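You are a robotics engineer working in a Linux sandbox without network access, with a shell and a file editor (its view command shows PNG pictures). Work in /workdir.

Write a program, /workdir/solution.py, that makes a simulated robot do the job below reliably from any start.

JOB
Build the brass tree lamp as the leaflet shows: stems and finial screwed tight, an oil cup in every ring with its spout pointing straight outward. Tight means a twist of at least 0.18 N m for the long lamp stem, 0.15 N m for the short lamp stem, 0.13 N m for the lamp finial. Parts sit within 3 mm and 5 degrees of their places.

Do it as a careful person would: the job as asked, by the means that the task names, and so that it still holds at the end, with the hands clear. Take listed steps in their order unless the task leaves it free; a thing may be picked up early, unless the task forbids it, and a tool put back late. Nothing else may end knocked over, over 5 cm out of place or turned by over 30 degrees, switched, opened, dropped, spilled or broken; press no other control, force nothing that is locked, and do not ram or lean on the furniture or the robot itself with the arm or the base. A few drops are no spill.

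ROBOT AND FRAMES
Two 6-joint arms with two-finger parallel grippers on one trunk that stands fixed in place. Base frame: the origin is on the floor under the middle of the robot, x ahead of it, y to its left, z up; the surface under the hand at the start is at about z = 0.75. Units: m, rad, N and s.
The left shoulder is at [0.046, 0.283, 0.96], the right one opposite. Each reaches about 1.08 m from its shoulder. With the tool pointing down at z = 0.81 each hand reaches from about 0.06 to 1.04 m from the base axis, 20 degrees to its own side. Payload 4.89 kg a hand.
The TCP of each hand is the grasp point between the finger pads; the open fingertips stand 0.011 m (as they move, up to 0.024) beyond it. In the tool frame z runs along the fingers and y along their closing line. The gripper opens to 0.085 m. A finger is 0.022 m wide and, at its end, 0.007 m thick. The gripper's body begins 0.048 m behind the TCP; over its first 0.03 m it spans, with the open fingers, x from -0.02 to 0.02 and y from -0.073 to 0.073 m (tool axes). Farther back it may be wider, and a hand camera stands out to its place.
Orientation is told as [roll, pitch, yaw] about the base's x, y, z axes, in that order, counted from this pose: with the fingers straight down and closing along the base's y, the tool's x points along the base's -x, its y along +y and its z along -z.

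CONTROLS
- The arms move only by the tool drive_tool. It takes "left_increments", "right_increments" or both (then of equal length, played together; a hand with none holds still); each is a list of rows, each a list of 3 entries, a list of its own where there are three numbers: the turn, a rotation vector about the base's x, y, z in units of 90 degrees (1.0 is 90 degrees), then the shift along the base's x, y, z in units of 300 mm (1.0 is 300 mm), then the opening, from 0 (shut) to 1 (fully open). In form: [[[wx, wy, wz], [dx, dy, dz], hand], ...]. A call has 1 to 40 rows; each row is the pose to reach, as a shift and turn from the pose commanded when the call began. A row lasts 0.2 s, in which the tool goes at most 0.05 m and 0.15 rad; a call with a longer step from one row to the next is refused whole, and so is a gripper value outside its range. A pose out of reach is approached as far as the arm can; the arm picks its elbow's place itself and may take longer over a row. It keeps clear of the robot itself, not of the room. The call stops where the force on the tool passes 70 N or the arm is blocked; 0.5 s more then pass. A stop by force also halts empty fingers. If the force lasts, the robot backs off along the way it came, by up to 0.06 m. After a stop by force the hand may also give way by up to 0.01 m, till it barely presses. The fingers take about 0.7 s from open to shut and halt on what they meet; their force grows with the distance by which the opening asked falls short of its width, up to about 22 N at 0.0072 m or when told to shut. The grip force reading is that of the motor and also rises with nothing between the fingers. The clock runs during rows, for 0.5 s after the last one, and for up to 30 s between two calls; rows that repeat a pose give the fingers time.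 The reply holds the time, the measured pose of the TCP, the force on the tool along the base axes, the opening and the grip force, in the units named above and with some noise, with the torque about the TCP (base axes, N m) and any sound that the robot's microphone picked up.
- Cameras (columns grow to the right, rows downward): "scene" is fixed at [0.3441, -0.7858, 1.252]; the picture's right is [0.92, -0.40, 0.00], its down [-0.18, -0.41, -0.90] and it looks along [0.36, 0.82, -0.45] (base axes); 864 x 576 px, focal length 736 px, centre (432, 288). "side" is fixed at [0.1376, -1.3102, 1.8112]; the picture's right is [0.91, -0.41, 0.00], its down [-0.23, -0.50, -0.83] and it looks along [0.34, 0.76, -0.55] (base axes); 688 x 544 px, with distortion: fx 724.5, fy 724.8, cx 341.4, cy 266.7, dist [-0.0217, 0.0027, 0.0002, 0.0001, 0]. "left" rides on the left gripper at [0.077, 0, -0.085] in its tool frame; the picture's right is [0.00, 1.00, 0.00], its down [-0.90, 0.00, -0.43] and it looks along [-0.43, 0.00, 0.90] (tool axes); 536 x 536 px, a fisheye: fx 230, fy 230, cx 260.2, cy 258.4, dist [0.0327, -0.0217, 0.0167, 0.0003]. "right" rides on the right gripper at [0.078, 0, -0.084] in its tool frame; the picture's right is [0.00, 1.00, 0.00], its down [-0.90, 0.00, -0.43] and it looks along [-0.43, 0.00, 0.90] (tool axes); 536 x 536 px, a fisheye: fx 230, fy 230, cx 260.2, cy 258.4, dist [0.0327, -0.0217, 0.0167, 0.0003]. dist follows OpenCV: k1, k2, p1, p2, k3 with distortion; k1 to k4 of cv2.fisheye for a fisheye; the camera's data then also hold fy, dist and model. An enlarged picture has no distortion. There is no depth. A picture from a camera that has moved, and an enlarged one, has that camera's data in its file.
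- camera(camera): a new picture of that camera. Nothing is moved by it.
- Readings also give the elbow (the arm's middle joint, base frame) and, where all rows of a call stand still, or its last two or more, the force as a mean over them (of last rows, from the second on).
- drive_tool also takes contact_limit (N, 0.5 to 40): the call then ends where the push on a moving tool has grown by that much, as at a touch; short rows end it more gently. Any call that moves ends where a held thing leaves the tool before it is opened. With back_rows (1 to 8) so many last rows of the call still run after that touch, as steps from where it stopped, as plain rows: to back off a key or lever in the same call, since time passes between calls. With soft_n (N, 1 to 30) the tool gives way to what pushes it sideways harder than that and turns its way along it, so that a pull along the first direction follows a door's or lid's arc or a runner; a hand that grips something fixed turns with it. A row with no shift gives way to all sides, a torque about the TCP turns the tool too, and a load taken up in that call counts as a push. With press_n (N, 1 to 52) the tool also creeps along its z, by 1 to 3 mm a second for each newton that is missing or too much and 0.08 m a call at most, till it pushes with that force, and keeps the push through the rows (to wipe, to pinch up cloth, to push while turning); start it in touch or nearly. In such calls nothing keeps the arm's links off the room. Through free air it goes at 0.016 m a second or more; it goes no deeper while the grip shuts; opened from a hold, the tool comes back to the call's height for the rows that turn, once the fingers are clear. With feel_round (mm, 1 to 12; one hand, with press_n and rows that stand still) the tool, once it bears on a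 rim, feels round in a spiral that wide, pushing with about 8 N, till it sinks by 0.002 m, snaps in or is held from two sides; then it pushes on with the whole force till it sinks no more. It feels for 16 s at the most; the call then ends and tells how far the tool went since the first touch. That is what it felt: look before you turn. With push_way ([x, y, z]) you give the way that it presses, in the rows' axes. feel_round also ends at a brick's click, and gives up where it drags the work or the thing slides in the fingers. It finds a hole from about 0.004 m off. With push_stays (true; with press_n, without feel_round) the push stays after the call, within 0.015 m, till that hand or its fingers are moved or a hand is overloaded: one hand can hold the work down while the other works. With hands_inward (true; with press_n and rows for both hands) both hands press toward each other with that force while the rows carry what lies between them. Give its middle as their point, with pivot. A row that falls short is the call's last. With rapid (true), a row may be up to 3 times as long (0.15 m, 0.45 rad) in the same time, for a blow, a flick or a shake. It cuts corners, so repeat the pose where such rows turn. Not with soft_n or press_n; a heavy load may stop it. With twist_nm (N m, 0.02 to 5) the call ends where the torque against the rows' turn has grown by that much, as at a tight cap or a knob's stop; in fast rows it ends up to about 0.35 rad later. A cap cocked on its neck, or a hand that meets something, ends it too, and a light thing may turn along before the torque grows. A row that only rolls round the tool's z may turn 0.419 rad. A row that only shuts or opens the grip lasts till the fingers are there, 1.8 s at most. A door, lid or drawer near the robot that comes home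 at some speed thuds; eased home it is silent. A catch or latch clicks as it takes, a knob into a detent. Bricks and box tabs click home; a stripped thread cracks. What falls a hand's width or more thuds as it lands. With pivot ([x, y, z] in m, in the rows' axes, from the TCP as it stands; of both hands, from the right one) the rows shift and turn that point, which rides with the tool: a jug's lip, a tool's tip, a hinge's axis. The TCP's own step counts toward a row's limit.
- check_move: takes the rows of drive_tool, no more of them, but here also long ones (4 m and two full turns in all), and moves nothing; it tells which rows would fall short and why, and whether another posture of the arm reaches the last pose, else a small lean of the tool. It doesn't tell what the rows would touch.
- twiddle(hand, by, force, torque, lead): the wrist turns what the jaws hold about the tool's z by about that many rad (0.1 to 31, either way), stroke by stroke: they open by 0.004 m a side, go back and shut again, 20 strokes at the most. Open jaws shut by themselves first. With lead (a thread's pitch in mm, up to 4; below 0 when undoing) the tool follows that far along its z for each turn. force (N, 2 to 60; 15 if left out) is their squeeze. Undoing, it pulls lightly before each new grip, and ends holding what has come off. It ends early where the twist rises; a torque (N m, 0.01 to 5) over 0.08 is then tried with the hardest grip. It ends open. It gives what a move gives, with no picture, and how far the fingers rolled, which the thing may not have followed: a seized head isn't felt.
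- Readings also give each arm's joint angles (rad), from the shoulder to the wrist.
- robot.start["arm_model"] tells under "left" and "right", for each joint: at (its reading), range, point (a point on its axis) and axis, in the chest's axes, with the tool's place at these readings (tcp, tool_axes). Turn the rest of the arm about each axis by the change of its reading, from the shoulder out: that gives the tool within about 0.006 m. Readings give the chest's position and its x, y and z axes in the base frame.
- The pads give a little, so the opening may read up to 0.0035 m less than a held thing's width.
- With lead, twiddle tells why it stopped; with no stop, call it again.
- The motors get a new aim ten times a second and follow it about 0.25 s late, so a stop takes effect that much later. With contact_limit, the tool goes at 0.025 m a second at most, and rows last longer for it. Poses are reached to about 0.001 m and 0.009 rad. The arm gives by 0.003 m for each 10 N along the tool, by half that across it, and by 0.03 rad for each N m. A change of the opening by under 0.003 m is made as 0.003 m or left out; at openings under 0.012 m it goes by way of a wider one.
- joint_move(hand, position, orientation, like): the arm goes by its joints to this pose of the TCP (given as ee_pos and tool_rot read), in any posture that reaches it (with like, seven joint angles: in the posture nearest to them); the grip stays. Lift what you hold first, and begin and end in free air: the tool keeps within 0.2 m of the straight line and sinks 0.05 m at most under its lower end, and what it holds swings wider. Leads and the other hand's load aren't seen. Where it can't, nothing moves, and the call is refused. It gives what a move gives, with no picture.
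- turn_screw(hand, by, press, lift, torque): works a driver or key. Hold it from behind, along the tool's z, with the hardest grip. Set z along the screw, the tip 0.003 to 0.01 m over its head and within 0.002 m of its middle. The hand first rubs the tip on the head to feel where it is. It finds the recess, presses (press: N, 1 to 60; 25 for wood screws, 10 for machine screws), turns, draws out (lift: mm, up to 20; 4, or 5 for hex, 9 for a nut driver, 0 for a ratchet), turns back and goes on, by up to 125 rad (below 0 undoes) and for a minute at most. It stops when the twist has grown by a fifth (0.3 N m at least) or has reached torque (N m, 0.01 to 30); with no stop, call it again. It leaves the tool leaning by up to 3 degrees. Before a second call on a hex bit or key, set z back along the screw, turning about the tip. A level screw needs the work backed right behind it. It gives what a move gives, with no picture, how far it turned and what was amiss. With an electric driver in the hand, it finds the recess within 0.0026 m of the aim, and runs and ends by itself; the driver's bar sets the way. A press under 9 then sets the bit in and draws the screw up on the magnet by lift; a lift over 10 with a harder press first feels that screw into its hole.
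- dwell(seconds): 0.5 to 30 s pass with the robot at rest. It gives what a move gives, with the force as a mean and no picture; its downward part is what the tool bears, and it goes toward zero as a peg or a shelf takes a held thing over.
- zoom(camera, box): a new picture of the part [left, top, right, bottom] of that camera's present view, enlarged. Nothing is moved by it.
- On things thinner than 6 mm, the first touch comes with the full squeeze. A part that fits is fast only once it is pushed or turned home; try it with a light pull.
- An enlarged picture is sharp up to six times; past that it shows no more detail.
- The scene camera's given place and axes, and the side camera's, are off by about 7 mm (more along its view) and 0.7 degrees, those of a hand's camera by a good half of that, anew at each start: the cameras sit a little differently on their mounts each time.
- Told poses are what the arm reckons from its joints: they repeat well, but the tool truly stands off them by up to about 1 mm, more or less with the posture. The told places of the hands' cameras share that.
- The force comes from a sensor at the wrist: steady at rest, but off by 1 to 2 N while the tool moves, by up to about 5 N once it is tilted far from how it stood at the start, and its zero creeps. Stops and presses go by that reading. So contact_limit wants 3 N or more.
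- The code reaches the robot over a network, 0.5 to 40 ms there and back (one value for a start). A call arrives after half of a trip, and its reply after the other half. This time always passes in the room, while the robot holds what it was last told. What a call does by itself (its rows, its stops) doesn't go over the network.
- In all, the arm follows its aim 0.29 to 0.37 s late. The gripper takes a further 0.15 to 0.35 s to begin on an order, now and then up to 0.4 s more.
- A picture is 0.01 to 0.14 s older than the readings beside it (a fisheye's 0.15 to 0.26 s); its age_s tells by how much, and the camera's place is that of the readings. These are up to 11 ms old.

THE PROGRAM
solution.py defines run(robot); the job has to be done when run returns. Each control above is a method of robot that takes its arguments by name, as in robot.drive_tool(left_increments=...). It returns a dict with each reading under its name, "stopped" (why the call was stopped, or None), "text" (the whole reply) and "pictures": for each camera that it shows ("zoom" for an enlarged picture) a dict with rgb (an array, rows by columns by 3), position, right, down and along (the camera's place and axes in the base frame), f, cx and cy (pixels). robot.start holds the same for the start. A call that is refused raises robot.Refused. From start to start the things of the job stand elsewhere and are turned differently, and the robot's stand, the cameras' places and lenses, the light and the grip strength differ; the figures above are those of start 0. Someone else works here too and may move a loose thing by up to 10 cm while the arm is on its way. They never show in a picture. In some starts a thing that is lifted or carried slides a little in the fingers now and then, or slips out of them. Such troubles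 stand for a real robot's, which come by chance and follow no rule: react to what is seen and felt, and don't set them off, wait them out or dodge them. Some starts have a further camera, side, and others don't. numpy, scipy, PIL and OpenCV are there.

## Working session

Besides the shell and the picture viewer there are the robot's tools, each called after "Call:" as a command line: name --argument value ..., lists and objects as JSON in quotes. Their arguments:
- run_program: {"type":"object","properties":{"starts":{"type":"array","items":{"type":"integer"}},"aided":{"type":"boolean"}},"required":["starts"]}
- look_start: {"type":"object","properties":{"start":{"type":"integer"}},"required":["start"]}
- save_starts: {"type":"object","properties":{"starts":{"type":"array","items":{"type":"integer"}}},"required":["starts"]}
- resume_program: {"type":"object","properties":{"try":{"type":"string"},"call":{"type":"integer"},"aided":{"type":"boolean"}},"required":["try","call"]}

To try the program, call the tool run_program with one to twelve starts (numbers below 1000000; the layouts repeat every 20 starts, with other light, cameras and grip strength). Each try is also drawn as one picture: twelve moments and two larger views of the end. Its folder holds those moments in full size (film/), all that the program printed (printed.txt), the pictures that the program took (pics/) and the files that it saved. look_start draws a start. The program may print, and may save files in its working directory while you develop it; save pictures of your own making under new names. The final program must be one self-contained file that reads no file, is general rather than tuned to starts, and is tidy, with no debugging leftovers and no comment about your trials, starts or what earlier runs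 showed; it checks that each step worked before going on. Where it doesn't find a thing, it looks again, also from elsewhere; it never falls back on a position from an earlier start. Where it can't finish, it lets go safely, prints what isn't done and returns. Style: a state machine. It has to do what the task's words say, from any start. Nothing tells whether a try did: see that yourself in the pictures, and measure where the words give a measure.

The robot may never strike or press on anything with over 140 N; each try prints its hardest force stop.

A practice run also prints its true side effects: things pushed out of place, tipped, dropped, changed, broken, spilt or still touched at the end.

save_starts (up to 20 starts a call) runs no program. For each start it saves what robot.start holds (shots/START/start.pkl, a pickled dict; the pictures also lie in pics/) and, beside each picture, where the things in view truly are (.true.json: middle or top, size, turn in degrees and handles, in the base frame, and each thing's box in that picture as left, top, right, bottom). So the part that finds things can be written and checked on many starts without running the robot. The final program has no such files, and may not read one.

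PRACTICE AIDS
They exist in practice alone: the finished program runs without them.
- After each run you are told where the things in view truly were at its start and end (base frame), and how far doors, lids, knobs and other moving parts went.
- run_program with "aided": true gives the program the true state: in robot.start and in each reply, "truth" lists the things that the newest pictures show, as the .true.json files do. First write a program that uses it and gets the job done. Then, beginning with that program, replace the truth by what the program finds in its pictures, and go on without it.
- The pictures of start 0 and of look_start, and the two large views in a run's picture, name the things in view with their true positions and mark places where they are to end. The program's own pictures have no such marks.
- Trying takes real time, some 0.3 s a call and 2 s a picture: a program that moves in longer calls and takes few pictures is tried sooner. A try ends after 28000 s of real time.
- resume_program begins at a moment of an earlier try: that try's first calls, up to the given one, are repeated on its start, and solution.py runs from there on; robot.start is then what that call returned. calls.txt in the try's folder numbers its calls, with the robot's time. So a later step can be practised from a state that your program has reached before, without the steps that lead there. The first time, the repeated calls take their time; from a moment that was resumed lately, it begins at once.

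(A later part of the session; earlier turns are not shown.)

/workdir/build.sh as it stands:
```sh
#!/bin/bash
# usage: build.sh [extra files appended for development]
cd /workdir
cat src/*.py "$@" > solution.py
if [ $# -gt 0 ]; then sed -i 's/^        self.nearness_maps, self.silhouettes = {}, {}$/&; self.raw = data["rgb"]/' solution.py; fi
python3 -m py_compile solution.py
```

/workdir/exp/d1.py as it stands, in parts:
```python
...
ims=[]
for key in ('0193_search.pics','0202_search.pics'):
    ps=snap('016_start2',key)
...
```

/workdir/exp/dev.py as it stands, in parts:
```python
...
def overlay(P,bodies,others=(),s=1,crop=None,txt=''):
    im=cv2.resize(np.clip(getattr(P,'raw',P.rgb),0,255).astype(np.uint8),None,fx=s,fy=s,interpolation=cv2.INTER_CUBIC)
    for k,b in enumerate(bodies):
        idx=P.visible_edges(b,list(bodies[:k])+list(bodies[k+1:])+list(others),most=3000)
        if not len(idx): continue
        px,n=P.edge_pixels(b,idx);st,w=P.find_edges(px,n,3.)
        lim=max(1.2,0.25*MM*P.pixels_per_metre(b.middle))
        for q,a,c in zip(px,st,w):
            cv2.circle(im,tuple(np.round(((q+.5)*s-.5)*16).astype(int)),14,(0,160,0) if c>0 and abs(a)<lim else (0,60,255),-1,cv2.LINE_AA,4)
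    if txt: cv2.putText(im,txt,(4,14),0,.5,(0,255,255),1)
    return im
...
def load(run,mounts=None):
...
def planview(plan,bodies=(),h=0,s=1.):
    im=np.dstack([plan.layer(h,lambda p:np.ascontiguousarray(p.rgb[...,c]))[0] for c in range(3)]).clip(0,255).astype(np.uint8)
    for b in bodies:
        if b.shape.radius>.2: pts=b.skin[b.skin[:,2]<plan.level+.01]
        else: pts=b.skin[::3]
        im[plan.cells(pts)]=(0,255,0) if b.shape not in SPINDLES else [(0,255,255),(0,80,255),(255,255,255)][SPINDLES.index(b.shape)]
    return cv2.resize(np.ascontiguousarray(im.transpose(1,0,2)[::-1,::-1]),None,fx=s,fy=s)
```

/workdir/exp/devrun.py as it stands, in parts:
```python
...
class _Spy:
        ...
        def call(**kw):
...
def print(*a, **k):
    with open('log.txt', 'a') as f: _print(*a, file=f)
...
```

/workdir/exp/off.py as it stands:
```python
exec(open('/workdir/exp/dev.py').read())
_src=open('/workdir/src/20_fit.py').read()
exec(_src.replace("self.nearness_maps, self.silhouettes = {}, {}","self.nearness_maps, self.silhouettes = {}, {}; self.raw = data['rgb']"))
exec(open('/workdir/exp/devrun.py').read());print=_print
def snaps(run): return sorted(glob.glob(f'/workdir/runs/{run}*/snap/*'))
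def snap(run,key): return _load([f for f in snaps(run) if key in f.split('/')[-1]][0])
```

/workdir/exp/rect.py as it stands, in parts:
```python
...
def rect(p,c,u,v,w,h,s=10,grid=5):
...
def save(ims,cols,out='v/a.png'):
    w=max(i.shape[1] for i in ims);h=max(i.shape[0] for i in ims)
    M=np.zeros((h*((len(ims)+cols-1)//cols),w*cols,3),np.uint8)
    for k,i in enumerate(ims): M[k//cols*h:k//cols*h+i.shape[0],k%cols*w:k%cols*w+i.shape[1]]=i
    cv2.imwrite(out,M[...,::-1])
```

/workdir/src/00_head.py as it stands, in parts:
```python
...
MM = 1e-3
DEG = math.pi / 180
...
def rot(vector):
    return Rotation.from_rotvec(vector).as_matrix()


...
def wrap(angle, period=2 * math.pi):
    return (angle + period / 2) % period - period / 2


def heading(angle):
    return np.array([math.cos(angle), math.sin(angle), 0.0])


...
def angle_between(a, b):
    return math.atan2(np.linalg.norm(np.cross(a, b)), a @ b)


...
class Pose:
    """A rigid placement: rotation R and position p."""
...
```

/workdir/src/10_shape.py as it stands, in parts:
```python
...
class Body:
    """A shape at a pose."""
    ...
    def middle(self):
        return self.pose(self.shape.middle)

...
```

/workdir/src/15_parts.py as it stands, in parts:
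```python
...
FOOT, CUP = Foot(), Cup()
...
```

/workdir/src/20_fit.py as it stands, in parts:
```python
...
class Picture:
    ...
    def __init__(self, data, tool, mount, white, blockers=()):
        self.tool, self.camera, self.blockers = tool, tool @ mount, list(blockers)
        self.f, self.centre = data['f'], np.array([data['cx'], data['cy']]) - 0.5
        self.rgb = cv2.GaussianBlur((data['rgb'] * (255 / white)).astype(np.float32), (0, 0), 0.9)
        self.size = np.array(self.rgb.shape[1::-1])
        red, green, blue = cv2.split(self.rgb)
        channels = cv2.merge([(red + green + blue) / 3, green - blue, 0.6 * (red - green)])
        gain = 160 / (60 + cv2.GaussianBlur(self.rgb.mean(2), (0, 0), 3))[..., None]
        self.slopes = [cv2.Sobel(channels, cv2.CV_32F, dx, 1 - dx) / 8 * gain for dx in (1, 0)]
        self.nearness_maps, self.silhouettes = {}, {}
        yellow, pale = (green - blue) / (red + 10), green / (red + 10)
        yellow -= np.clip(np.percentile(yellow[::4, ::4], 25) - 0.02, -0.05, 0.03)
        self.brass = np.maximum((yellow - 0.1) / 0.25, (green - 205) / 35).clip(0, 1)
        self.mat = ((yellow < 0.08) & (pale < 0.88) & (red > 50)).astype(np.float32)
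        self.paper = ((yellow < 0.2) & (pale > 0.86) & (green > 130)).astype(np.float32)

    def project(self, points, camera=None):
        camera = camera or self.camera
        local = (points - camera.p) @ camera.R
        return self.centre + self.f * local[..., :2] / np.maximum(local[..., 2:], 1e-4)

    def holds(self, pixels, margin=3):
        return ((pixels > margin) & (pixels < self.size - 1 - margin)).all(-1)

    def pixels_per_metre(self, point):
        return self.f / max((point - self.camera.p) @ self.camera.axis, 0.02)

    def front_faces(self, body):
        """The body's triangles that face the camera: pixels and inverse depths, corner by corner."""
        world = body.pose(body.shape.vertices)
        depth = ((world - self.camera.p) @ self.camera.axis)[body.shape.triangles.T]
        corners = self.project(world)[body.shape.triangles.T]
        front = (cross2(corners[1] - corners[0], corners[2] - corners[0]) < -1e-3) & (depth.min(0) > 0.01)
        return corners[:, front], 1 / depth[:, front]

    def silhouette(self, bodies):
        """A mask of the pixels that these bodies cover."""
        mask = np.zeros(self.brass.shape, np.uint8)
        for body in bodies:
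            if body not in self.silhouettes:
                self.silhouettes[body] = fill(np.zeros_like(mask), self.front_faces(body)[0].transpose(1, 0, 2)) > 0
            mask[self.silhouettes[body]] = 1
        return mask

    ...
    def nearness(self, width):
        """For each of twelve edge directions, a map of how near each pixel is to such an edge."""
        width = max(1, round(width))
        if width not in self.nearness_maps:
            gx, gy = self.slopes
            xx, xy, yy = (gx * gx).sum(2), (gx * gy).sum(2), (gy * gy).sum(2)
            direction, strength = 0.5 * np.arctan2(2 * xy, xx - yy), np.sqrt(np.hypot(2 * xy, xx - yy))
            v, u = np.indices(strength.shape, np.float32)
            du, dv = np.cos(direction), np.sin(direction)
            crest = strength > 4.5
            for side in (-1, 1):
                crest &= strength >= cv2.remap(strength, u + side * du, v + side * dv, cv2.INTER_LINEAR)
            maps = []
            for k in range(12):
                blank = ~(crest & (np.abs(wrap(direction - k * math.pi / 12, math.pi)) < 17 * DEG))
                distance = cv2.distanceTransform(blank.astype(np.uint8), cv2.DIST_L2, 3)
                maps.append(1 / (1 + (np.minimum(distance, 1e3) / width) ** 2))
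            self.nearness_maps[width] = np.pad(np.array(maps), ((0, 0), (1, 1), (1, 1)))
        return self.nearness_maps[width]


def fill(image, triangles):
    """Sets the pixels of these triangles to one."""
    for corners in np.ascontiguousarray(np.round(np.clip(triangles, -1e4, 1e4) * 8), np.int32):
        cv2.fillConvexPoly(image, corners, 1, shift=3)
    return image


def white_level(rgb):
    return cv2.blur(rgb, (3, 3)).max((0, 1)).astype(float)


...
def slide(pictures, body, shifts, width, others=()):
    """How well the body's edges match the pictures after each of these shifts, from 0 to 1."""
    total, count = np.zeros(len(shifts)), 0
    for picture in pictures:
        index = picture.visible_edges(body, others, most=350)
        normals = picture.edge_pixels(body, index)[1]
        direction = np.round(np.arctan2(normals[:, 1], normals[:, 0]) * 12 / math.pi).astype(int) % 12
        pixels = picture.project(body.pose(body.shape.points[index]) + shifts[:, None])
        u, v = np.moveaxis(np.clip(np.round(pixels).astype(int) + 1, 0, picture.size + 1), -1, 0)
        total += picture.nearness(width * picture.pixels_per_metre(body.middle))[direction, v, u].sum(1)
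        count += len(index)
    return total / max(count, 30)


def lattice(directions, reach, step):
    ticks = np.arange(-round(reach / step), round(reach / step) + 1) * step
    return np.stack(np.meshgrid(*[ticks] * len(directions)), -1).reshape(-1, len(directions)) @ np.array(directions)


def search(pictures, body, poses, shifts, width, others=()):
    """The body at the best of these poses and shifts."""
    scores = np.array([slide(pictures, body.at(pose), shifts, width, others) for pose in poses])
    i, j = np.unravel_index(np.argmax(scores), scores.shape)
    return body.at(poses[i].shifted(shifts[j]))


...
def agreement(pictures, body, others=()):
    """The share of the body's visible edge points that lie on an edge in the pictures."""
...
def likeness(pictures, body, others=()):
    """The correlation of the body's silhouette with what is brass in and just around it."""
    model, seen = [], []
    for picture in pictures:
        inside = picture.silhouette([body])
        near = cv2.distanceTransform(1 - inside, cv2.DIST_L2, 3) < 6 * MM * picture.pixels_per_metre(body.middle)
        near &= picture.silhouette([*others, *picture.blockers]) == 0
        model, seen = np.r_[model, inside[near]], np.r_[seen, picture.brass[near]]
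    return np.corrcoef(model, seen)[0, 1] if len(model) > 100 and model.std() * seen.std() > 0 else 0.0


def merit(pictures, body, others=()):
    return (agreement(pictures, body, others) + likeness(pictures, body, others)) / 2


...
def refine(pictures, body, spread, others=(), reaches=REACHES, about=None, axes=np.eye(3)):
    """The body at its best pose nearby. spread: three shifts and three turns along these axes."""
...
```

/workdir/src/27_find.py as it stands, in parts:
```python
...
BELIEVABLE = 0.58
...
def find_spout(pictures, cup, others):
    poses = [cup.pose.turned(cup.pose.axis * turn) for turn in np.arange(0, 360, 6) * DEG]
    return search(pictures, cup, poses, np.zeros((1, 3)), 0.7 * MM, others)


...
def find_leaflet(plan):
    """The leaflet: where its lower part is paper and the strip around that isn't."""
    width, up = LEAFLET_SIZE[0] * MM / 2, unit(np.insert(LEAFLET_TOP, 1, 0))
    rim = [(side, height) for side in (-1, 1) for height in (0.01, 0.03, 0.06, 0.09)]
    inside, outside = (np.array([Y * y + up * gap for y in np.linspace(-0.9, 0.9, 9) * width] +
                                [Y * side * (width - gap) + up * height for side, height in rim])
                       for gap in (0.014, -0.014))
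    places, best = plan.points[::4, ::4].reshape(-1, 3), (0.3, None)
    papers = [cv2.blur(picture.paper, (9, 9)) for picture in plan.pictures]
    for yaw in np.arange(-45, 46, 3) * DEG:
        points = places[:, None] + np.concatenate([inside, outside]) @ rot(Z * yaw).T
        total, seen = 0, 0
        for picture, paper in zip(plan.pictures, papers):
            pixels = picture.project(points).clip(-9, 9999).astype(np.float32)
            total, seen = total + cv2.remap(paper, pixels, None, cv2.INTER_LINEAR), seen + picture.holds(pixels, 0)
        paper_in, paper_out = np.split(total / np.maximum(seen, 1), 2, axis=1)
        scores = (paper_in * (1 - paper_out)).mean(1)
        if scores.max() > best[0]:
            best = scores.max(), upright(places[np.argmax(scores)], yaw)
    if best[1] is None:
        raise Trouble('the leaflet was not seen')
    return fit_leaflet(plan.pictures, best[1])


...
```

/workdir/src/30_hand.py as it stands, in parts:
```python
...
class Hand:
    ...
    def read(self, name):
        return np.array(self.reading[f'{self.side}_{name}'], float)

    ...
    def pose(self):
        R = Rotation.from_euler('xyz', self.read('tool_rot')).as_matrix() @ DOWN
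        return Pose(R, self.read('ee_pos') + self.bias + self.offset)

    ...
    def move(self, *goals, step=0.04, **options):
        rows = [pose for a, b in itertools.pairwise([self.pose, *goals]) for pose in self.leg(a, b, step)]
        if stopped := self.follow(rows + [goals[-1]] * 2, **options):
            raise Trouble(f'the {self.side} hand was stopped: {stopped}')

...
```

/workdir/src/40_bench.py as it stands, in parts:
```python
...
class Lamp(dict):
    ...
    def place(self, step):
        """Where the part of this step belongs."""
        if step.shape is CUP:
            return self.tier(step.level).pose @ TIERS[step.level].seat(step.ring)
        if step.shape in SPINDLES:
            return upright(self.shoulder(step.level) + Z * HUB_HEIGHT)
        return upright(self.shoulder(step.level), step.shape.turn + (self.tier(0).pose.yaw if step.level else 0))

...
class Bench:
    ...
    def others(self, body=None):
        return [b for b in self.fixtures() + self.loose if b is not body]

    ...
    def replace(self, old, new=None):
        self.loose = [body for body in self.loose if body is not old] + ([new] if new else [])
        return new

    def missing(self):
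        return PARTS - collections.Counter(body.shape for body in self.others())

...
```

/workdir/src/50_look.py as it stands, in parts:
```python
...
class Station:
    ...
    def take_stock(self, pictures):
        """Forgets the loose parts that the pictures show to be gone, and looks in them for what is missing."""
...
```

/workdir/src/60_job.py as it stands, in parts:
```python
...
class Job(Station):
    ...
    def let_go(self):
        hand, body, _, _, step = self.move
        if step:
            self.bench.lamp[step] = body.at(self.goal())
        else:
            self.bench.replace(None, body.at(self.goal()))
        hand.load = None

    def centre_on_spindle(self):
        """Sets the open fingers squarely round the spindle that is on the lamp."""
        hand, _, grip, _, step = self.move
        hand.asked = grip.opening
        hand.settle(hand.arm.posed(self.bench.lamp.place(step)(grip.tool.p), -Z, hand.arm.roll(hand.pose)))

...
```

View /workdir/v/a.png

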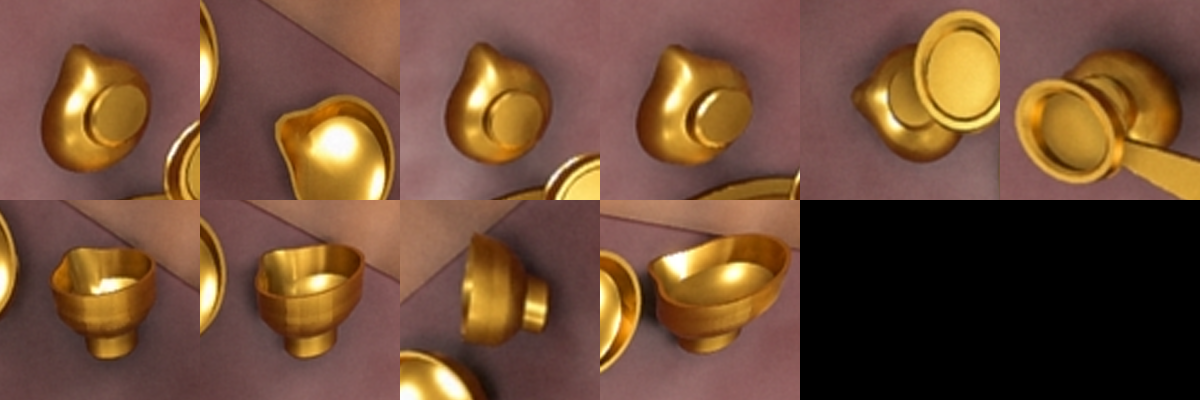

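```bash
cd /workdir && cat > exp/hook.py <<'E'
def screw():
    self = job
    hand, spindle = self.move.hand, self.move.step.shape
    self.let_go()
    for _ in range(5):
        stopped = hand.call('twiddle', hand=hand.side, by=31, force=10, lead=spindle.pitch, torque=0.08)
        print('   z', hand.pose.p[2], 'want', self.bench.lamp.place(self.move.step)(self.move.grip.tool.p)[2])
        self.centre_on_spindle()
        if stopped:
            return self.tighten
job.screw = screw
job.choose = lambda: None
E
echo /workdir/runs/016_start2/snap/0106_screw.pkl > exp/resume.txt; ./build.sh exp/devrun.py; grep -n "lamp: shift" runs/016_start2/log.txt | head -5
cat > exp/m1.py <<'E'
exec(open('/workdir/exp/off.py').read())
import resource
def mem(t): print(t, resource.getrusage(resource.RUSAGE_SELF).ru_maxrss/1e3, time.process_time())
mem('start')
job,_,_=snap('016_start2','0058_choose.pkl')
ps=snap('016_start2','0006_survey.pics'); mem('pics'); print(len(ps),[tuple(p.size) for p in ps])
ps=[p for p in ps if p.size.min()>0]
ps=ps[7:13]+ps[-6:]
job.bench.loose=[]
job.take_stock(ps); mem('stock'); print(job.bench.missing())
print([(list(p.nearness_maps),len(p.silhouettes)) for p in ps])
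E
python3 exp/m1.py; python3 - <<'E'
import json,glob
for s in (0,2,3):
    d=json.load(open(glob.glob(f'/workdir/shots/{s}/**/*scene.true.json',recursive=True)[0]))
    d=d if isinstance(d,list) else d.get('things',d)
    print(s,[ (t) for t in d if 'cup' not in str(t.get('name'))][:12])
    break
E
```

```text
11:    lamp: shift [ 0.62  0.02 -0.29] yaws [] agr [0.81]
17:    lamp: shift [-0.06 -0.02  0.79] yaws [-0.1] agr [0.87 0.78]
49:    lamp: shift [-0.4   0.04 -0.11] yaws [-0.1] agr [0.86 0.82]
60:    lamp: shift [-0.1   0.7  -0.47] yaws [0.1] agr [0.65 0.07 0.71]
61:    lamp: shift [-0.07 -0.31 -0.26] yaws [-14.9] agr [0.86 0.76 0.68]
start 104.208 0.58346263
pics 483.868 1.21091159
25 [(np.int64(536), np.int64(536)), (np.int64(536), np.int64(536)), (np.int64(536), np.int64(536)), (np.int64(536), np.int64(536)), (np.int64(536), np.int64(536)), (np.int64(536), np.int64(536)), (np.int64(536), np.int64(536)), (np.int64(536), np.int64(536)), (np.int64(536), np.int64(536)), (np.int64(536), np.int64(536)), (np.int64(536), np.int64(536)), (np.int64(536), np.int64(536)), (np.int64(536), np.int64(536)), (np.int64(536), np.int64(536)), (np.int64(536), np.int64(536)), (np.int64(536), np.int64(536)), (np.int64(536), np.int64(536)), (np.int64(536), np.int64(536)), (np.int64(536), np.int64(536)), (np.int64(536), np.int64(536)), (np.int64(536), np.int64(536)), (np.int64(536), np.int64(536)), (np.int64(536), np.int64(536)), (np.int64(536), np.int64(536)), (np.int64(536), np.int64(536))]
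stock 616.436 19.908604985
Counter()
[([1], 43), ([1], 35), ([1], 25), ([1], 35), ([1], 30), ([], 3), ([1], 32), ([1], 11), ([1], 13), ([1], 5), ([1], 27), ([1], 28)]
0 [{'name': 'lamp foot', 'centre': [0.67, 0.05, 0.81], 'size': [0.144, 0.144, 0.102], 'yaw': -90.0, 'tilt': 0, 'foot_top_z': [0.759, 0.861], 'box': [359, 265, 461, 359]}, {'name': 'large lamp tier', 'centre': [0.65, 0.355, 0.767], 'size': [0.183, 0.208, 0.016], 'yaw': 0.0, 'tilt': 0, 'foot_top_z': [0.759, 0.775], 'box': [276, 231, 393, 279]}, {'name': 'medium lamp tier', 'centre': [0.81, 0.215, 0.767], 'size': [0.122, 0.122, 0.016], 'yaw': -70.0, 'tilt': 0, 'foot_top_z': [0.759, 0.775], 'box': [404, 248, 500, 292]}, {'name': 'small lamp tier', 'centre': [0.841, 0.398, 0.767], 'size': [0.111, 0.1, 0.016], 'yaw': -75.0, 'tilt': 0, 'foot_top_z': [0.759, 0.775], 'box': [391, 220, 448, 245]}]
```

Call:
resume_program --try "016_start2" --call 106

```text
start 2: the program crashed; ended at 411 s after 8 calls; force stops 0; side effects: none; picture: runs/017_start2/film.png
truly, at the start (base frame, m): lamp foot middle [0.72, 0.1, 0.81], turned -90.0 degrees; oil cup middle [0.625, -0.059, 0.772], turned -90.0 degrees; oil cup middle [0.625, -0.134, 0.772], turned -90.0 degrees; oil cup middle [0.625, -0.209, 0.772], turned -90.0 degrees; large lamp tier middle [0.7, 0.405, 0.767], turned 0.0 degrees; oil cup middle [0.699, -0.059, 0.772], turned -90.0 degrees; oil cup middle [0.699, -0.134, 0.772], turned -90.0 degrees; medium lamp tier middle [0.86, 0.265, 0.767], turned -70.0 degrees; oil cup middle [0.625, -0.284, 0.772], turned -90.0 degrees; oil cup middle [0.699, -0.209, 0.772], turned -90.0 degrees; oil cup middle [0.699, -0.284, 0.772], turned -90.0 degrees; oil cup middle [0.773, -0.059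, 0.772], turned -90.0 degrees; small lamp tier middle [0.891, 0.448, 0.767], turned -75.0 degrees; oil cup middle [0.773, -0.134, 0.772], turned -90.0 degrees; oil cup middle [0.773, -0.209, 0.772], turned -90.0 degrees; oil cup middle [0.773, -0.284, 0.772], turned -90.0 degrees
truly, at the end (base frame, m): lamp foot middle [0.72, 0.1, 0.81], turned -94.0 degrees; oil cup middle [0.625, -0.059, 0.772], turned -90.0 degrees; oil cup middle [0.625, -0.134, 0.772], turned -90.0 degrees; oil cup middle [0.625, -0.209, 0.772], turned -90.0 degrees; large lamp tier middle [0.721, 0.1, 0.842], turned -35.0 degrees; oil cup middle [0.699, -0.059, 0.772], turned -90.0 degrees; oil cup middle [0.699, -0.134, 0.772], turned -90.0 degrees; medium lamp tier middle [0.86, 0.265, 0.767], turned -70.0 degrees; oil cup middle [0.625, -0.284, 0.772], turned -90.0 degrees; oil cup middle [0.699, -0.209, 0.772], turned -90.0 degrees; oil cup middle [0.699, -0.284, 0.772], turned -90.0 degrees; oil cup middle [0.773, -0.059, 0.772], turned -90.0 degrees; small lamp tier middle [0.891, 0.448, 0.767], turned -75.0 degrees; oil cup middle [0.773, -0.134, 0.772], turned -90.0 degrees; oil cup middle [0.773, -0.209, 0.772], turned -90.0 degrees; oil cup middle [0.773, -0.284, 0.772], turned -90.0 degrees
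Traceback (most recent call last):
  File "solution.py", line 1893, in run
    job.run(getattr(job, name))
    ~~~~~~~^^^^^^^^^^^^^^^^^^^^
  File "solution.py", line 1524, in run
    state = state()
  File "solution.py", line 1842, in state
    _dump((self, name, spy.n), f'snap/{spy.n:04d}_{name}.pkl')
    ~~~~~^^^^^^^^^^^^^^^^^^^^^^^^^^^^^^^^^^^^^^^^^^^^^^^^^^^^^
  File "solution.py", line 1804, in _dump
    with open(f, 'wb') as h: _P(h).dump(o)
                             ~~~~~~~~~~^^^
_pickle.PicklingError: Can't pickle <function screw at 0x7fc482f09300>: import of module '<run_path>' failed
```

```bash
cd /workdir && cat runs/017_start2/log.txt | cut -c1-400; sed -n 50,60p runs/016_start2/log.txt | cut -c1-300; cat runs/017_start2/calls.txt | tail -12
```

```text
    #107 twiddle {'hand': 'left', 'by': 31, 'force': 10, 'lead': 1.5, 'torque': 0.08} -> None | fingers rolled: 18.151 strokes: 7
   z 0.9282275894794053 want 0.9283976953232304
    #111 twiddle {'hand': 'left', 'by': 31, 'force': 10, 'lead': 1.5, 'torque': 0.08} -> the twist at the wrist rose to the torque asked for | fingers rolled: 6.685 strokes: 5 stopped: the twist at the wrist rose to the torque asked for
   z 0.9278275894794054 want 0.9283976953232304
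[103 t=286 cpu=76] lower
    #106 l 18 rows {'contact_limit': 4.0} -> stopped in row 13 (left hand): touch F[ 0.4  0.1 -2.5] T[-0.02  0.11  0.  ] op 27.2
      felt True off goal [0.2  0.06 6.45]
[106 t=293 cpu=76] screw
    #107 twiddle {'hand': 'left', 'by': 31, 'force': 6, 'lead': 1.5} -> None | fingers rolled: 18.151 strokes: 7
    #111 twiddle {'hand': 'left', 'by': 31, 'force': 6, 'lead': 1.5} -> it turns too hard, or the strokes slip, at about 0.57 N m | fingers rolled: 7.313 strokes: 7 stopped: it turns too hard, or the strokes slip, at about 0.57 N m
[114 t=427 cpu=76] tighten
twists [0.   0.25 0.37]
[118 t=433 cpu=76] release
[120 t=438 cpu=76] check
    lamp: shift [-0.1   0.7  -0.47] yaws [0.1] agr [0.65 0.07 0.71]
103 286.1 s zoom
104 288.9 s drive_tool
105 290.2 s drive_tool
106 293.3 s drive_tool
107 358.4 s twiddle
108 359.6 s drive_tool
109 360.8 s drive_tool
110 362.1 s drive_tool
111 407.2 s twiddle
112 408.5 s drive_tool
113 409.7 s drive_tool
114 410.9 s drive_tool
```

```bash
cd /workdir && rm exp/hook.py && python3 - <<'E'
import re
def sub(f,a,b,n=1):
    s=open(f).read(); assert s.count(a)>=1,(f,a); open(f,'w').write(s.replace(a,b) if n==0 else s.replace(a,b,n))
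f='src/20_fit.py'
sub(f,"""        self.rgb = cv2.GaussianBlur((data['rgb'] * (255 / white)).astype(np.float32), (0, 0), 0.9)
        self.size = np.array(self.rgb.shape[1::-1])
        red, green, blue = cv2.split(self.rgb)
""","""        rgb = cv2.GaussianBlur((data['rgb'] * (255 / white)).astype(np.float32), (0, 0), 0.9)
        self.size = np.array(rgb.shape[1::-1])
        red, green, blue = cv2.split(rgb)
""")
sub(f,"cv2.GaussianBlur(self.rgb.mean(2)","cv2.GaussianBlur(rgb.mean(2)")
sub(f,"""        self.mat = ((yellow < 0.08) & (pale < 0.88) & (red > 50)).astype(np.float32)
        self.paper = ((yellow < 0.2) & (pale > 0.86) & (green > 130)).astype(np.float32)
""","""        self.mat = (yellow < 0.08) & (pale < 0.88) & (red > 50)
        self.paper = (yellow < 0.2) & (pale > 0.86) & (green > 130)
""")
sub(f,"""                self.silhouettes[body] = fill(np.zeros_like(mask), self.front_faces(body)[0].transpose(1, 0, 2)) > 0
            mask[self.silhouettes[body]] = 1
""","""                triangles = self.front_faces(body)[0].transpose(1, 0, 2)
                self.silhouettes[body] = np.flatnonzero(fill(np.zeros_like(mask), triangles)).astype(np.int32)
            mask.ravel()[self.silhouettes[body]] = 1
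""")
sub(f,"""how near each pixel is to such an edge.\"\"\"""","""how near each pixel is to such an edge, from 0 to 255.\"\"\"""")
sub(f,"""                blank = ~(crest & (np.abs(wrap(direction - k * math.pi / 12, math.pi)) < 17 * DEG))
                distance = cv2.distanceTransform(blank.astype(np.uint8), cv2.DIST_L2, 3)
                maps.append(1 / (1 + (np.minimum(distance, 1e3) / width) ** 2))
            self.nearness_maps[width] = np.pad(np.array(maps), ((0, 0), (1, 1), (1, 1)))
""","""                edges = crest & (np.abs(wrap(direction - k * math.pi / 12, math.pi)) < 17 * DEG)
                maps.append(np.pad(255 / (1 + (distance_to(edges) / width) ** 2), 1).astype(np.uint8))
            self.nearness_maps[width] = np.array(maps)
""")
sub(f,"""def white_level(rgb):""","""def distance_to(mask):
    \"\"\"Each pixel's distance to the nearest one that is set.\"\"\"
    return np.minimum(cv2.distanceTransform((mask == 0).astype(np.uint8), cv2.DIST_L2, 3), 1e3)


def white_level(rgb):""")
sub(f,"return total / max(count, 30)","return total / 255 / max(count, 30)")
sub(f,"near = cv2.distanceTransform(1 - inside, cv2.DIST_L2, 3) < 6 * MM","near = distance_to(inside) < 6 * MM")
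sub('src/27_find.py',"cv2.blur(picture.paper, (9, 9))","cv2.blur(picture.paper.astype(np.float32), (9, 9))")
sub('exp/dev.py',"np.ascontiguousarray(p.rgb[...,c])","p.raw[...,c].astype(np.float32)")
sub('exp/dev.py',"getattr(P,'raw',P.rgb)","P.raw")
E
cat > src/28_stray.py <<'E'


# ---------------------------------------------------------------- finding a part that has fallen

class Strays:
    """Brass that the known bodies don't account for, in pictures of a point from several sides."""

    def __init__(self, pictures, point, known, floor):
        self.pictures, self.known, self.floor, self.maps = pictures, known, floor, []
        self.random = np.random.default_rng(0)
        for picture in pictures:
            scale, fingers = picture.pixels_per_metre(point), picture.silhouette(picture.blockers)
            brass = picture.brass > 0.6
            new = brass & (distance_to(picture.silhouette(known) | fingers) > 1.5 * MM * scale)
            suits = new - np.minimum(distance_to(brass | fingers) / (2 * MM * scale), 5)
            self.maps.append(np.pad(cv2.GaussianBlur(suits, (0, 0), 0.7 * MM * scale)[1:-1, 1:-1], 1))
        points = self.random.uniform((*(point[:2] - 0.18), floor), (*(point[:2] + 0.18), point[2] + 0.2), (400000, 3))
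        self.seeds = points[self.suit(points) * len(pictures) > max(1.5, 0.45 * len(pictures))]

    def suit(self, points):
        """How well the pictures bear out a part at each point: one on such brass, below zero off any brass."""
        total = 0
        for picture, suits in zip(self.pictures, self.maps):
            pixels = np.clip(picture.project(points) + 0.5, 0, picture.size - 1).astype(int)
            total = total + suits[pixels[..., 1], pixels[..., 0]]
        return total / len(self.pictures) - np.maximum(self.floor - points[..., 2], 0) / (2 * MM)

    def guesses(self, shape):
        """Distinct poses that put the shape on that brass, the best first; many random ones are improved and thinned."""
        random, skin = self.random, shape.skin[self.random.choice(len(shape.skin), 90)] - shape.middle

        def score(turns, middles):
            return self.suit(skin @ turns.transpose(0, 2, 1) + middles[:, None]).mean(1)

        turns = Rotation.from_quat(random.normal(size=(6000, 4))).as_matrix()
        middles = random.choice(self.seeds, len(turns)) - np.einsum('nij,nj->ni', turns, random.choice(skin, len(turns)))
        scores = score(turns, middles)
        for count, rounds, step in ((2000, 15, 5 * MM), (600, 40, 3 * MM), (200, 60, 1.5 * MM), (80, 80, 0.7 * MM)):
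            turns, middles, scores = (values[np.argsort(-scores)[:count]] for values in (turns, middles, scores))
            for _ in range(rounds):
                shift, turn = random.normal(0, step, (2, count, 3)) * random.random((2, count, 1))
                trial = rot(2 * turn / shape.radius) @ turns, middles + shift
                trial += (score(*trial),)
                better = trial[2] > scores
                turns[better], middles[better], scores[better] = (values[better] for values in trial)
        poses = []
        for k in np.argsort(-scores):
            pose = Pose(turns[k], middles[k] - turns[k] @ shape.middle)
            if scores[k] > 0.1 and all(np.linalg.norm(pose(Z * shape.radius) - other(Z * shape.radius)) +
                                       np.linalg.norm(pose.p - other.p) > 8 * MM for other in poses):
                poses.append(pose)
        return poses

    def fitted(self, body):
        spread = [3 * MM] * 3 + [0.15] * 3
        body = search(self.pictures, body, [body.pose], lattice([X, Y, Z], 4 * MM, 1 * MM), 1 * MM, self.known)
        body = refine(self.pictures, body, spread, self.known, np.array([3, 3, 2, 2, 1.5, 1]) * MM)
        if body.shape is CUP:
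            body = find_spout(self.pictures, body, self.known)
        return refine(self.pictures, body, spread, self.known)

    def find(self, shapes):
        """The body of one of these shapes that the pictures bear out best, or None."""
        if len(self.seeds) < 8:
            return None
        bodies = [self.fitted(Body(shape, pose)) for shape in shapes for pose in self.guesses(shape)[:8]]
        worths = [merit(self.pictures, body, self.known) for body in bodies]
        return bodies[np.argmax(worths)] if max(worths, default=0) > BELIEVABLE else None
E
cat > exp/d2.py <<'E'
exec(open('/workdir/exp/off.py').read())
job,_,_=snap('016_start2','0202_search.pkl')
ps=snap('016_start2','0202_search.pics')
b=job.bench
print([ (x.shape.name,x.middle.round(3),round(x.pose.tilt/DEG)) for x in b.loose if x.pose.tilt>.3])
ims=[]
for pt in ((0.611,-0.154,0.771),(0.643,0.019,0.772)):
    pt=np.array(pt)
    views=[P for P in ps if P.holds(P.project(pt),30)][:4]
    known=[x for x in b.others() if np.linalg.norm(x.middle-pt)>0.02]
    t=time.time();S=Strays(views,pt,known,b.level-0.01);print(len(views),len(S.seeds),time.time()-t)
    g=S.guesses(CUP);print(len(g),time.time()-t)
    for p in g[:8]:
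        f=S.fitted(Body(CUP,p)); print(Body(CUP,p).middle,round(p.tilt/DEG),'%.2f'%S.suit(Body(CUP,p).skin).mean(),'->',f.middle,round(f.pose.tilt/DEG),'%.2f %.2f'%(agreement(views,f,known),likeness(views,f,known)),f.skin[:,2].min()-b.level)
    print(time.time()-t)
    f=S.find([CUP])
    for P in views:
        im=overlay(P,[f],known,3);u,v=((P.project(pt)+.5)*3).astype(int);ims.append(np.pad(im,((150,150),(150,150),(0,0)))[v:v+300,u:u+300])
rect.save(ims,4)
E
python3 exp/d2.py; python3 exp/m1.py
```

```text
[('oil cup', array([0.645, 0.021, 0.772]), 180)]
4 556 0.27628159523010254
2 1.5291643142700195
[ 0.611 -0.151  0.771] 66 0.82 -> [ 0.612 -0.152  0.771] 57 0.66 0.92 -0.0012460597943111384
[ 0.613 -0.15   0.775] 56 0.81 -> [ 0.612 -0.152  0.771] 57 0.65 0.92 -0.0011107500622129507
3.3274741172790527
4 1222 0.16689014434814453
12 1.3506453037261963
[0.645 0.025 0.773] 99 0.70 -> [0.645 0.03  0.759] 96 0.36 0.70 -0.025718790774295952
[0.644 0.024 0.768] 102 0.71 -> [0.645 0.024 0.778] 103 0.27 0.63 -0.007537499337050502
[0.643 0.018 0.765] 49 0.68 -> [0.641 0.016 0.759] 50 0.35 0.73 -0.01976907363166991
[0.643 0.027 0.766] 87 0.70 -> [0.648 0.025 0.771] 85 0.33 0.69 -0.012023470075308906
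[0.647 0.018 0.767] 60 0.68 -> [0.647 0.014 0.768] 53 0.29 0.67 -0.010748345623842082
[0.645 0.016 0.766] 51 0.68 -> [0.643 0.012 0.762] 53 0.29 0.62 -0.01681810109185644
[0.644 0.024 0.774] 96 0.74 -> [0.645 0.025 0.77 ] 92 0.31 0.73 -0.013791983848105427
[0.647 0.027 0.767] 93 0.65 -> [0.646 0.031 0.766] 90 0.31 0.66 -0.012986684871608478
10.408921003341675
start 104.468 0.624167029
pics 363.928 1.113391609
25 [(np.int64(536), np.int64(536)), (np.int64(536), np.int64(536)), (np.int64(536), np.int64(536)), (np.int64(536), np.int64(536)), (np.int64(536), np.int64(536)), (np.int64(536), np.int64(536)), (np.int64(536), np.int64(536)), (np.int64(536), np.int64(536)), (np.int64(536), np.int64(536)), (np.int64(536), np.int64(536)), (np.int64(536), np.int64(536)), (np.int64(536), np.int64(536)), (np.int64(536), np.int64(536)), (np.int64(536), np.int64(536)), (np.int64(536), np.int64(536)), (np.int64(536), np.int64(536)), (np.int64(536), np.int64(536)), (np.int64(536), np.int64(536)), (np.int64(536), np.int64(536)), (np.int64(536), np.int64(536)), (np.int64(536), np.int64(536)), (np.int64(536), np.int64(536)), (np.int64(536), np.int64(536)), (np.int64(536), np.int64(536)), (np.int64(536), np.int64(536))]
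stock 402.036 21.495461424
Counter()
[([1], 43), ([1], 35), ([1], 25), ([1], 35), ([1], 30), ([], 3), ([1], 32), ([1], 11), ([1], 13), ([1], 5), ([1], 27), ([1], 28)]
```

View /workdir/v/a.png

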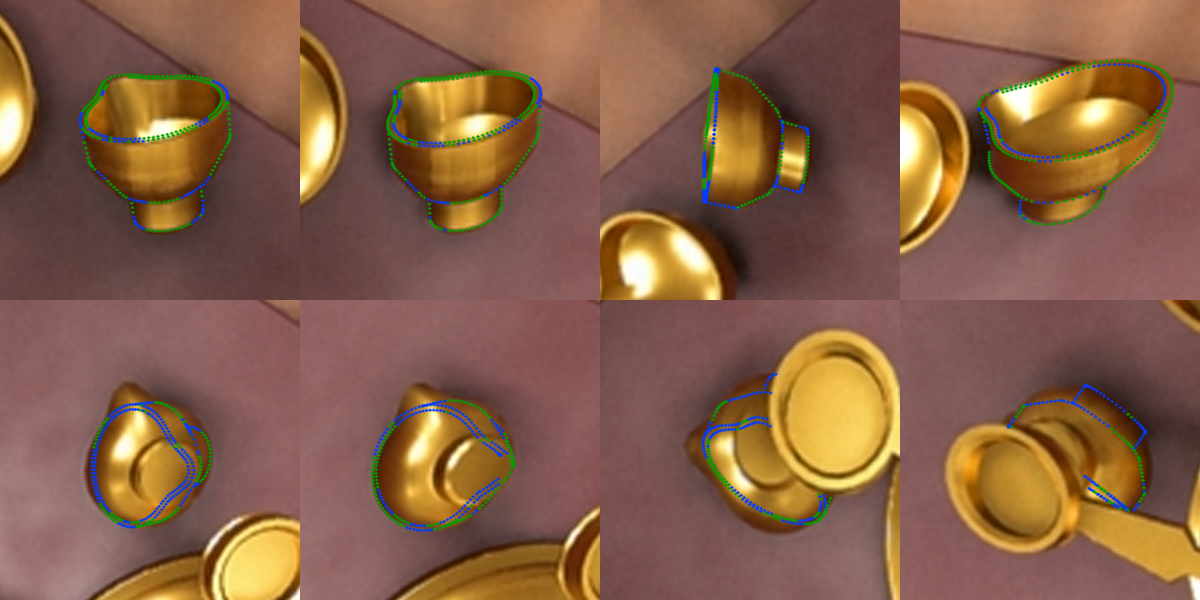

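```bash
cd /workdir && cat > src/28_stray.py <<'E'


# ---------------------------------------------------------------- finding a part that has fallen

class Stray:
    """The largest lump of brass that the known bodies don't account for, in pictures of a point from several sides."""
    WAYS = np.array([heading(k * math.pi / 6)[:2] for k in range(12)]).T

    def __init__(self, pictures, point, known, floor):
        self.pictures, self.known, self.floor, self.random = pictures, known, floor, np.random.default_rng(0)
        self.scales = [picture.pixels_per_metre(point) for picture in pictures]
        self.maps, patches, self.extents = [], [], []
        for picture, scale in zip(pictures, self.scales):
            brass, fingers = picture.brass > 0.55, picture.silhouette(picture.blockers)
            new = brass & (distance_to(picture.silhouette(known) | fingers) > 1.5 * MM * scale)
            suits = new - np.minimum(distance_to(brass | fingers) / (2 * MM * scale), 5)
            self.maps.append(np.pad(cv2.GaussianBlur(suits, (0, 0), 0.7 * MM * scale)[1:-1, 1:-1], 1))
            patches.append(cv2.connectedComponents(cv2.erode(new.astype(np.uint8), np.ones((3, 3))))[1])
        points = self.random.uniform((*(point[:2] - 0.18), floor), (*(point[:2] + 0.18), point[2] + 0.2), (600000, 3))
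        points = points[self.suit(points) * len(pictures) > max(1.5, 0.45 * len(pictures))]
        crowds = cKDTree(points).query_ball_point(points, 15 * MM)
        self.seeds = points[max(crowds, key=len, default=[])]
        for picture, labels in zip(pictures, patches):
            hit = self.look_up(picture, labels, picture.project(self.seeds))
            pixels = np.argwhere(np.isin(labels, hit[hit > 0]))[:, ::-1]
            self.extents.append((pixels @ self.WAYS).max(0, initial=-1e4))

    @staticmethod
    def look_up(picture, image, pixels):
        pixels = np.clip(pixels + 0.5, 0, picture.size - 1).astype(int)
        return image[pixels[..., 1], pixels[..., 0]]

    def suit(self, points):
        """How well the pictures bear out a part at each point: one on such brass, below zero off any brass."""
        total = sum(self.look_up(picture, suits, picture.project(points)) for picture, suits in zip(self.pictures, self.maps))
        return total / len(self.pictures) - np.maximum(self.floor - points[..., 2], 0) / (2 * MM)

    def uncovered(self, clouds):
        """How far the lump stands out beyond each cloud of points in the pictures, from 0 to 1."""
        return np.mean([((extent - (picture.project(clouds) @ self.WAYS).max(1)) / (10 * MM * scale)).clip(0, 1).mean(1)
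                        for picture, extent, scale in zip(self.pictures, self.extents, self.scales)], 0)

    def guesses(self, shape):
        """Distinct poses that match the shape to the lump, the best first; random ones are improved and thinned."""
        random, skin = self.random, shape.skin - shape.middle
        corners = skin[np.argmax(skin @ random.normal(size=(3, 70)), 0)]
        skin = np.concatenate([corners, random.choice(skin, 50)])

        def score(turns, middles):
            clouds = skin @ turns.transpose(0, 2, 1) + middles[:, None]
            return self.suit(clouds).mean(1) - 2 * self.uncovered(clouds)

        turns = Rotation.from_quat(random.normal(size=(4000, 4))).as_matrix()
        middles = random.choice(self.seeds, len(turns)) - np.einsum('nij,nj->ni', turns, random.choice(skin, len(turns)))
        scores = score(turns, middles)
        for count, rounds, step in ((1500, 15, 6 * MM), (500, 40, 3 * MM), (200, 60, 1.5 * MM), (80, 60, 0.7 * MM)):
            turns, middles, scores = (values[np.argsort(-scores)[:count]] for values in (turns, middles, scores))
            for _ in range(rounds):
                shift, turn = random.normal(0, step, (2, count, 3)) * random.random((2, count, 1))
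                trial = rot(2 * turn / shape.radius) @ turns, middles + shift
                trial += (score(*trial),)
                better = trial[2] > scores
                turns[better], middles[better], scores[better] = (values[better] for values in trial)
        poses = []
        for k in np.argsort(-scores):
            pose = Pose(turns[k], middles[k] - turns[k] @ shape.middle)
            if all(np.linalg.norm(pose.p - other.p) + angle_between(pose.axis, other.axis) * shape.radius > 8 * MM
                   for other in poses):
                poses.append(pose)
        return poses

    def fitted(self, body):
        spread = [3 * MM] * 3 + [0.15] * 3
        body = search(self.pictures, body, [body.pose], lattice([X, Y, Z], 3 * MM, 1 * MM), 1 * MM, self.known)
        body = refine(self.pictures, body, spread, self.known, np.array([3, 3, 2, 2, 1.5, 1]) * MM)
        if body.shape is CUP:
            body = find_spout(self.pictures, body, self.known)
        return refine(self.pictures, body, spread, self.known)

    def find(self, shapes):
        """The lump as a body of one of these shapes, or None."""
        if len(self.seeds) < 8:
            return None
        bodies = [self.fitted(Body(shape, pose)) for shape in shapes for pose in self.guesses(shape)[:6]]
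        worths = [merit(self.pictures, body, self.known) for body in bodies]
        return bodies[np.argmax(worths)] if max(worths, default=0) > BELIEVABLE else None
E
sed -i 's/Strays(/Stray(/' exp/d2.py; python3 exp/d2.py
```

```text
[('oil cup', array([0.645, 0.021, 0.772]), 180)]
4 278 0.3559098243713379
2 3.8995165824890137
[ 0.615 -0.15   0.776] 58 0.83 -> [ 0.612 -0.152  0.771] 57 0.65 0.92 -0.0011246149880118628
[ 0.611 -0.15   0.771] 65 0.83 -> [ 0.612 -0.152  0.771] 57 0.65 0.92 -0.0010859262540027226
5.774188995361328
4 282 0.28159570693969727
18 4.333662509918213
[0.643 0.027 0.765] 79 0.71 -> [0.643 0.026 0.763] 74 0.33 0.79 -0.011549756242999587
[0.643 0.026 0.767] 88 0.73 -> [0.647 0.025 0.77 ] 85 0.34 0.71 -0.01220479624970372
[0.644 0.027 0.764] 71 0.70 -> [0.645 0.025 0.764] 67 0.39 0.79 -0.009718911249988582
[0.642 0.025 0.769] 102 0.73 -> [0.646 0.024 0.778] 104 0.32 0.67 -0.008212044053826029
[0.64  0.023 0.77 ] 142 0.70 -> [0.641 0.022 0.769] 143 0.37 0.85 -0.011720930818408748
[0.652 0.02  0.766] 51 0.72 -> [0.651 0.024 0.77 ] 49 0.32 0.62 -0.008201813592019547
[0.644 0.027 0.762] 63 0.69 -> [0.645 0.026 0.763] 62 0.43 0.81 -0.008789094321295265
[0.641 0.026 0.768] 68 0.73 -> [0.639 0.023 0.764] 64 0.44 0.84 -0.011671209769653856
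14.510551691055298
```

```bash
cd /workdir && cat > exp/d3.py <<'E'
exec(open('/workdir/exp/off.py').read())
job,_,_=snap('016_start2','0202_search.pkl')
ps=snap('016_start2','0202_search.pics')
b=job.bench
true=[x for x in b.loose if x.pose.tilt>3][0]
ims=[]
pt=true.middle
views=[P for P in ps if P.holds(P.project(pt),30)][:4]
known=[x for x in b.others() if np.linalg.norm(x.middle-pt)>0.02]
S=Stray(views,pt,known,b.level-0.01)
g=S.guesses(CUP)
for B in [true]+[Body(CUP,p) for p in g[:3]]:
    s=S.suit(B.skin); print(round(B.pose.tilt/DEG),s.mean(),np.minimum(s,0).mean(),S.uncovered(B.skin[None]),agreement(views,B,known),likeness(views,B,known))
for P,m in zip(views,S.maps):
    im=overlay(P,[true],known,3);u,v=((P.project(pt)+.5)*3).astype(int);ims.append(np.pad(im,((150,150),(150,150),(0,0)))[v:v+300,u:u+300])
for P,m in zip(views,S.maps):
    im=cv2.resize(np.dstack([(m*80+160).clip(0,255).astype(np.uint8)]*3),None,fx=3,fy=3);u,v=((P.project(pt)+.5)*3).astype(int);ims.append(np.pad(im,((150,150),(150,150),(0,0)))[v:v+300,u:u+300])
rect.save(ims,4)
E
python3 exp/d3.py
```

```text
180 0.6089531986822158 -0.02979457900468092 [0.] 0.7519500780031201 0.9071152806641793
78 0.7165913811079959 -0.0171379458237734 [0.021] 0.2336842105263158 0.7704088369073824
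95 0.729144099845014 -0.01860454303349806 [0.049] 0.2503097893432466 0.6931262869142107
66 0.6911509169960828 -0.021006281458908677 [0.015] 0.33520809898762655 0.8179158954458086
```

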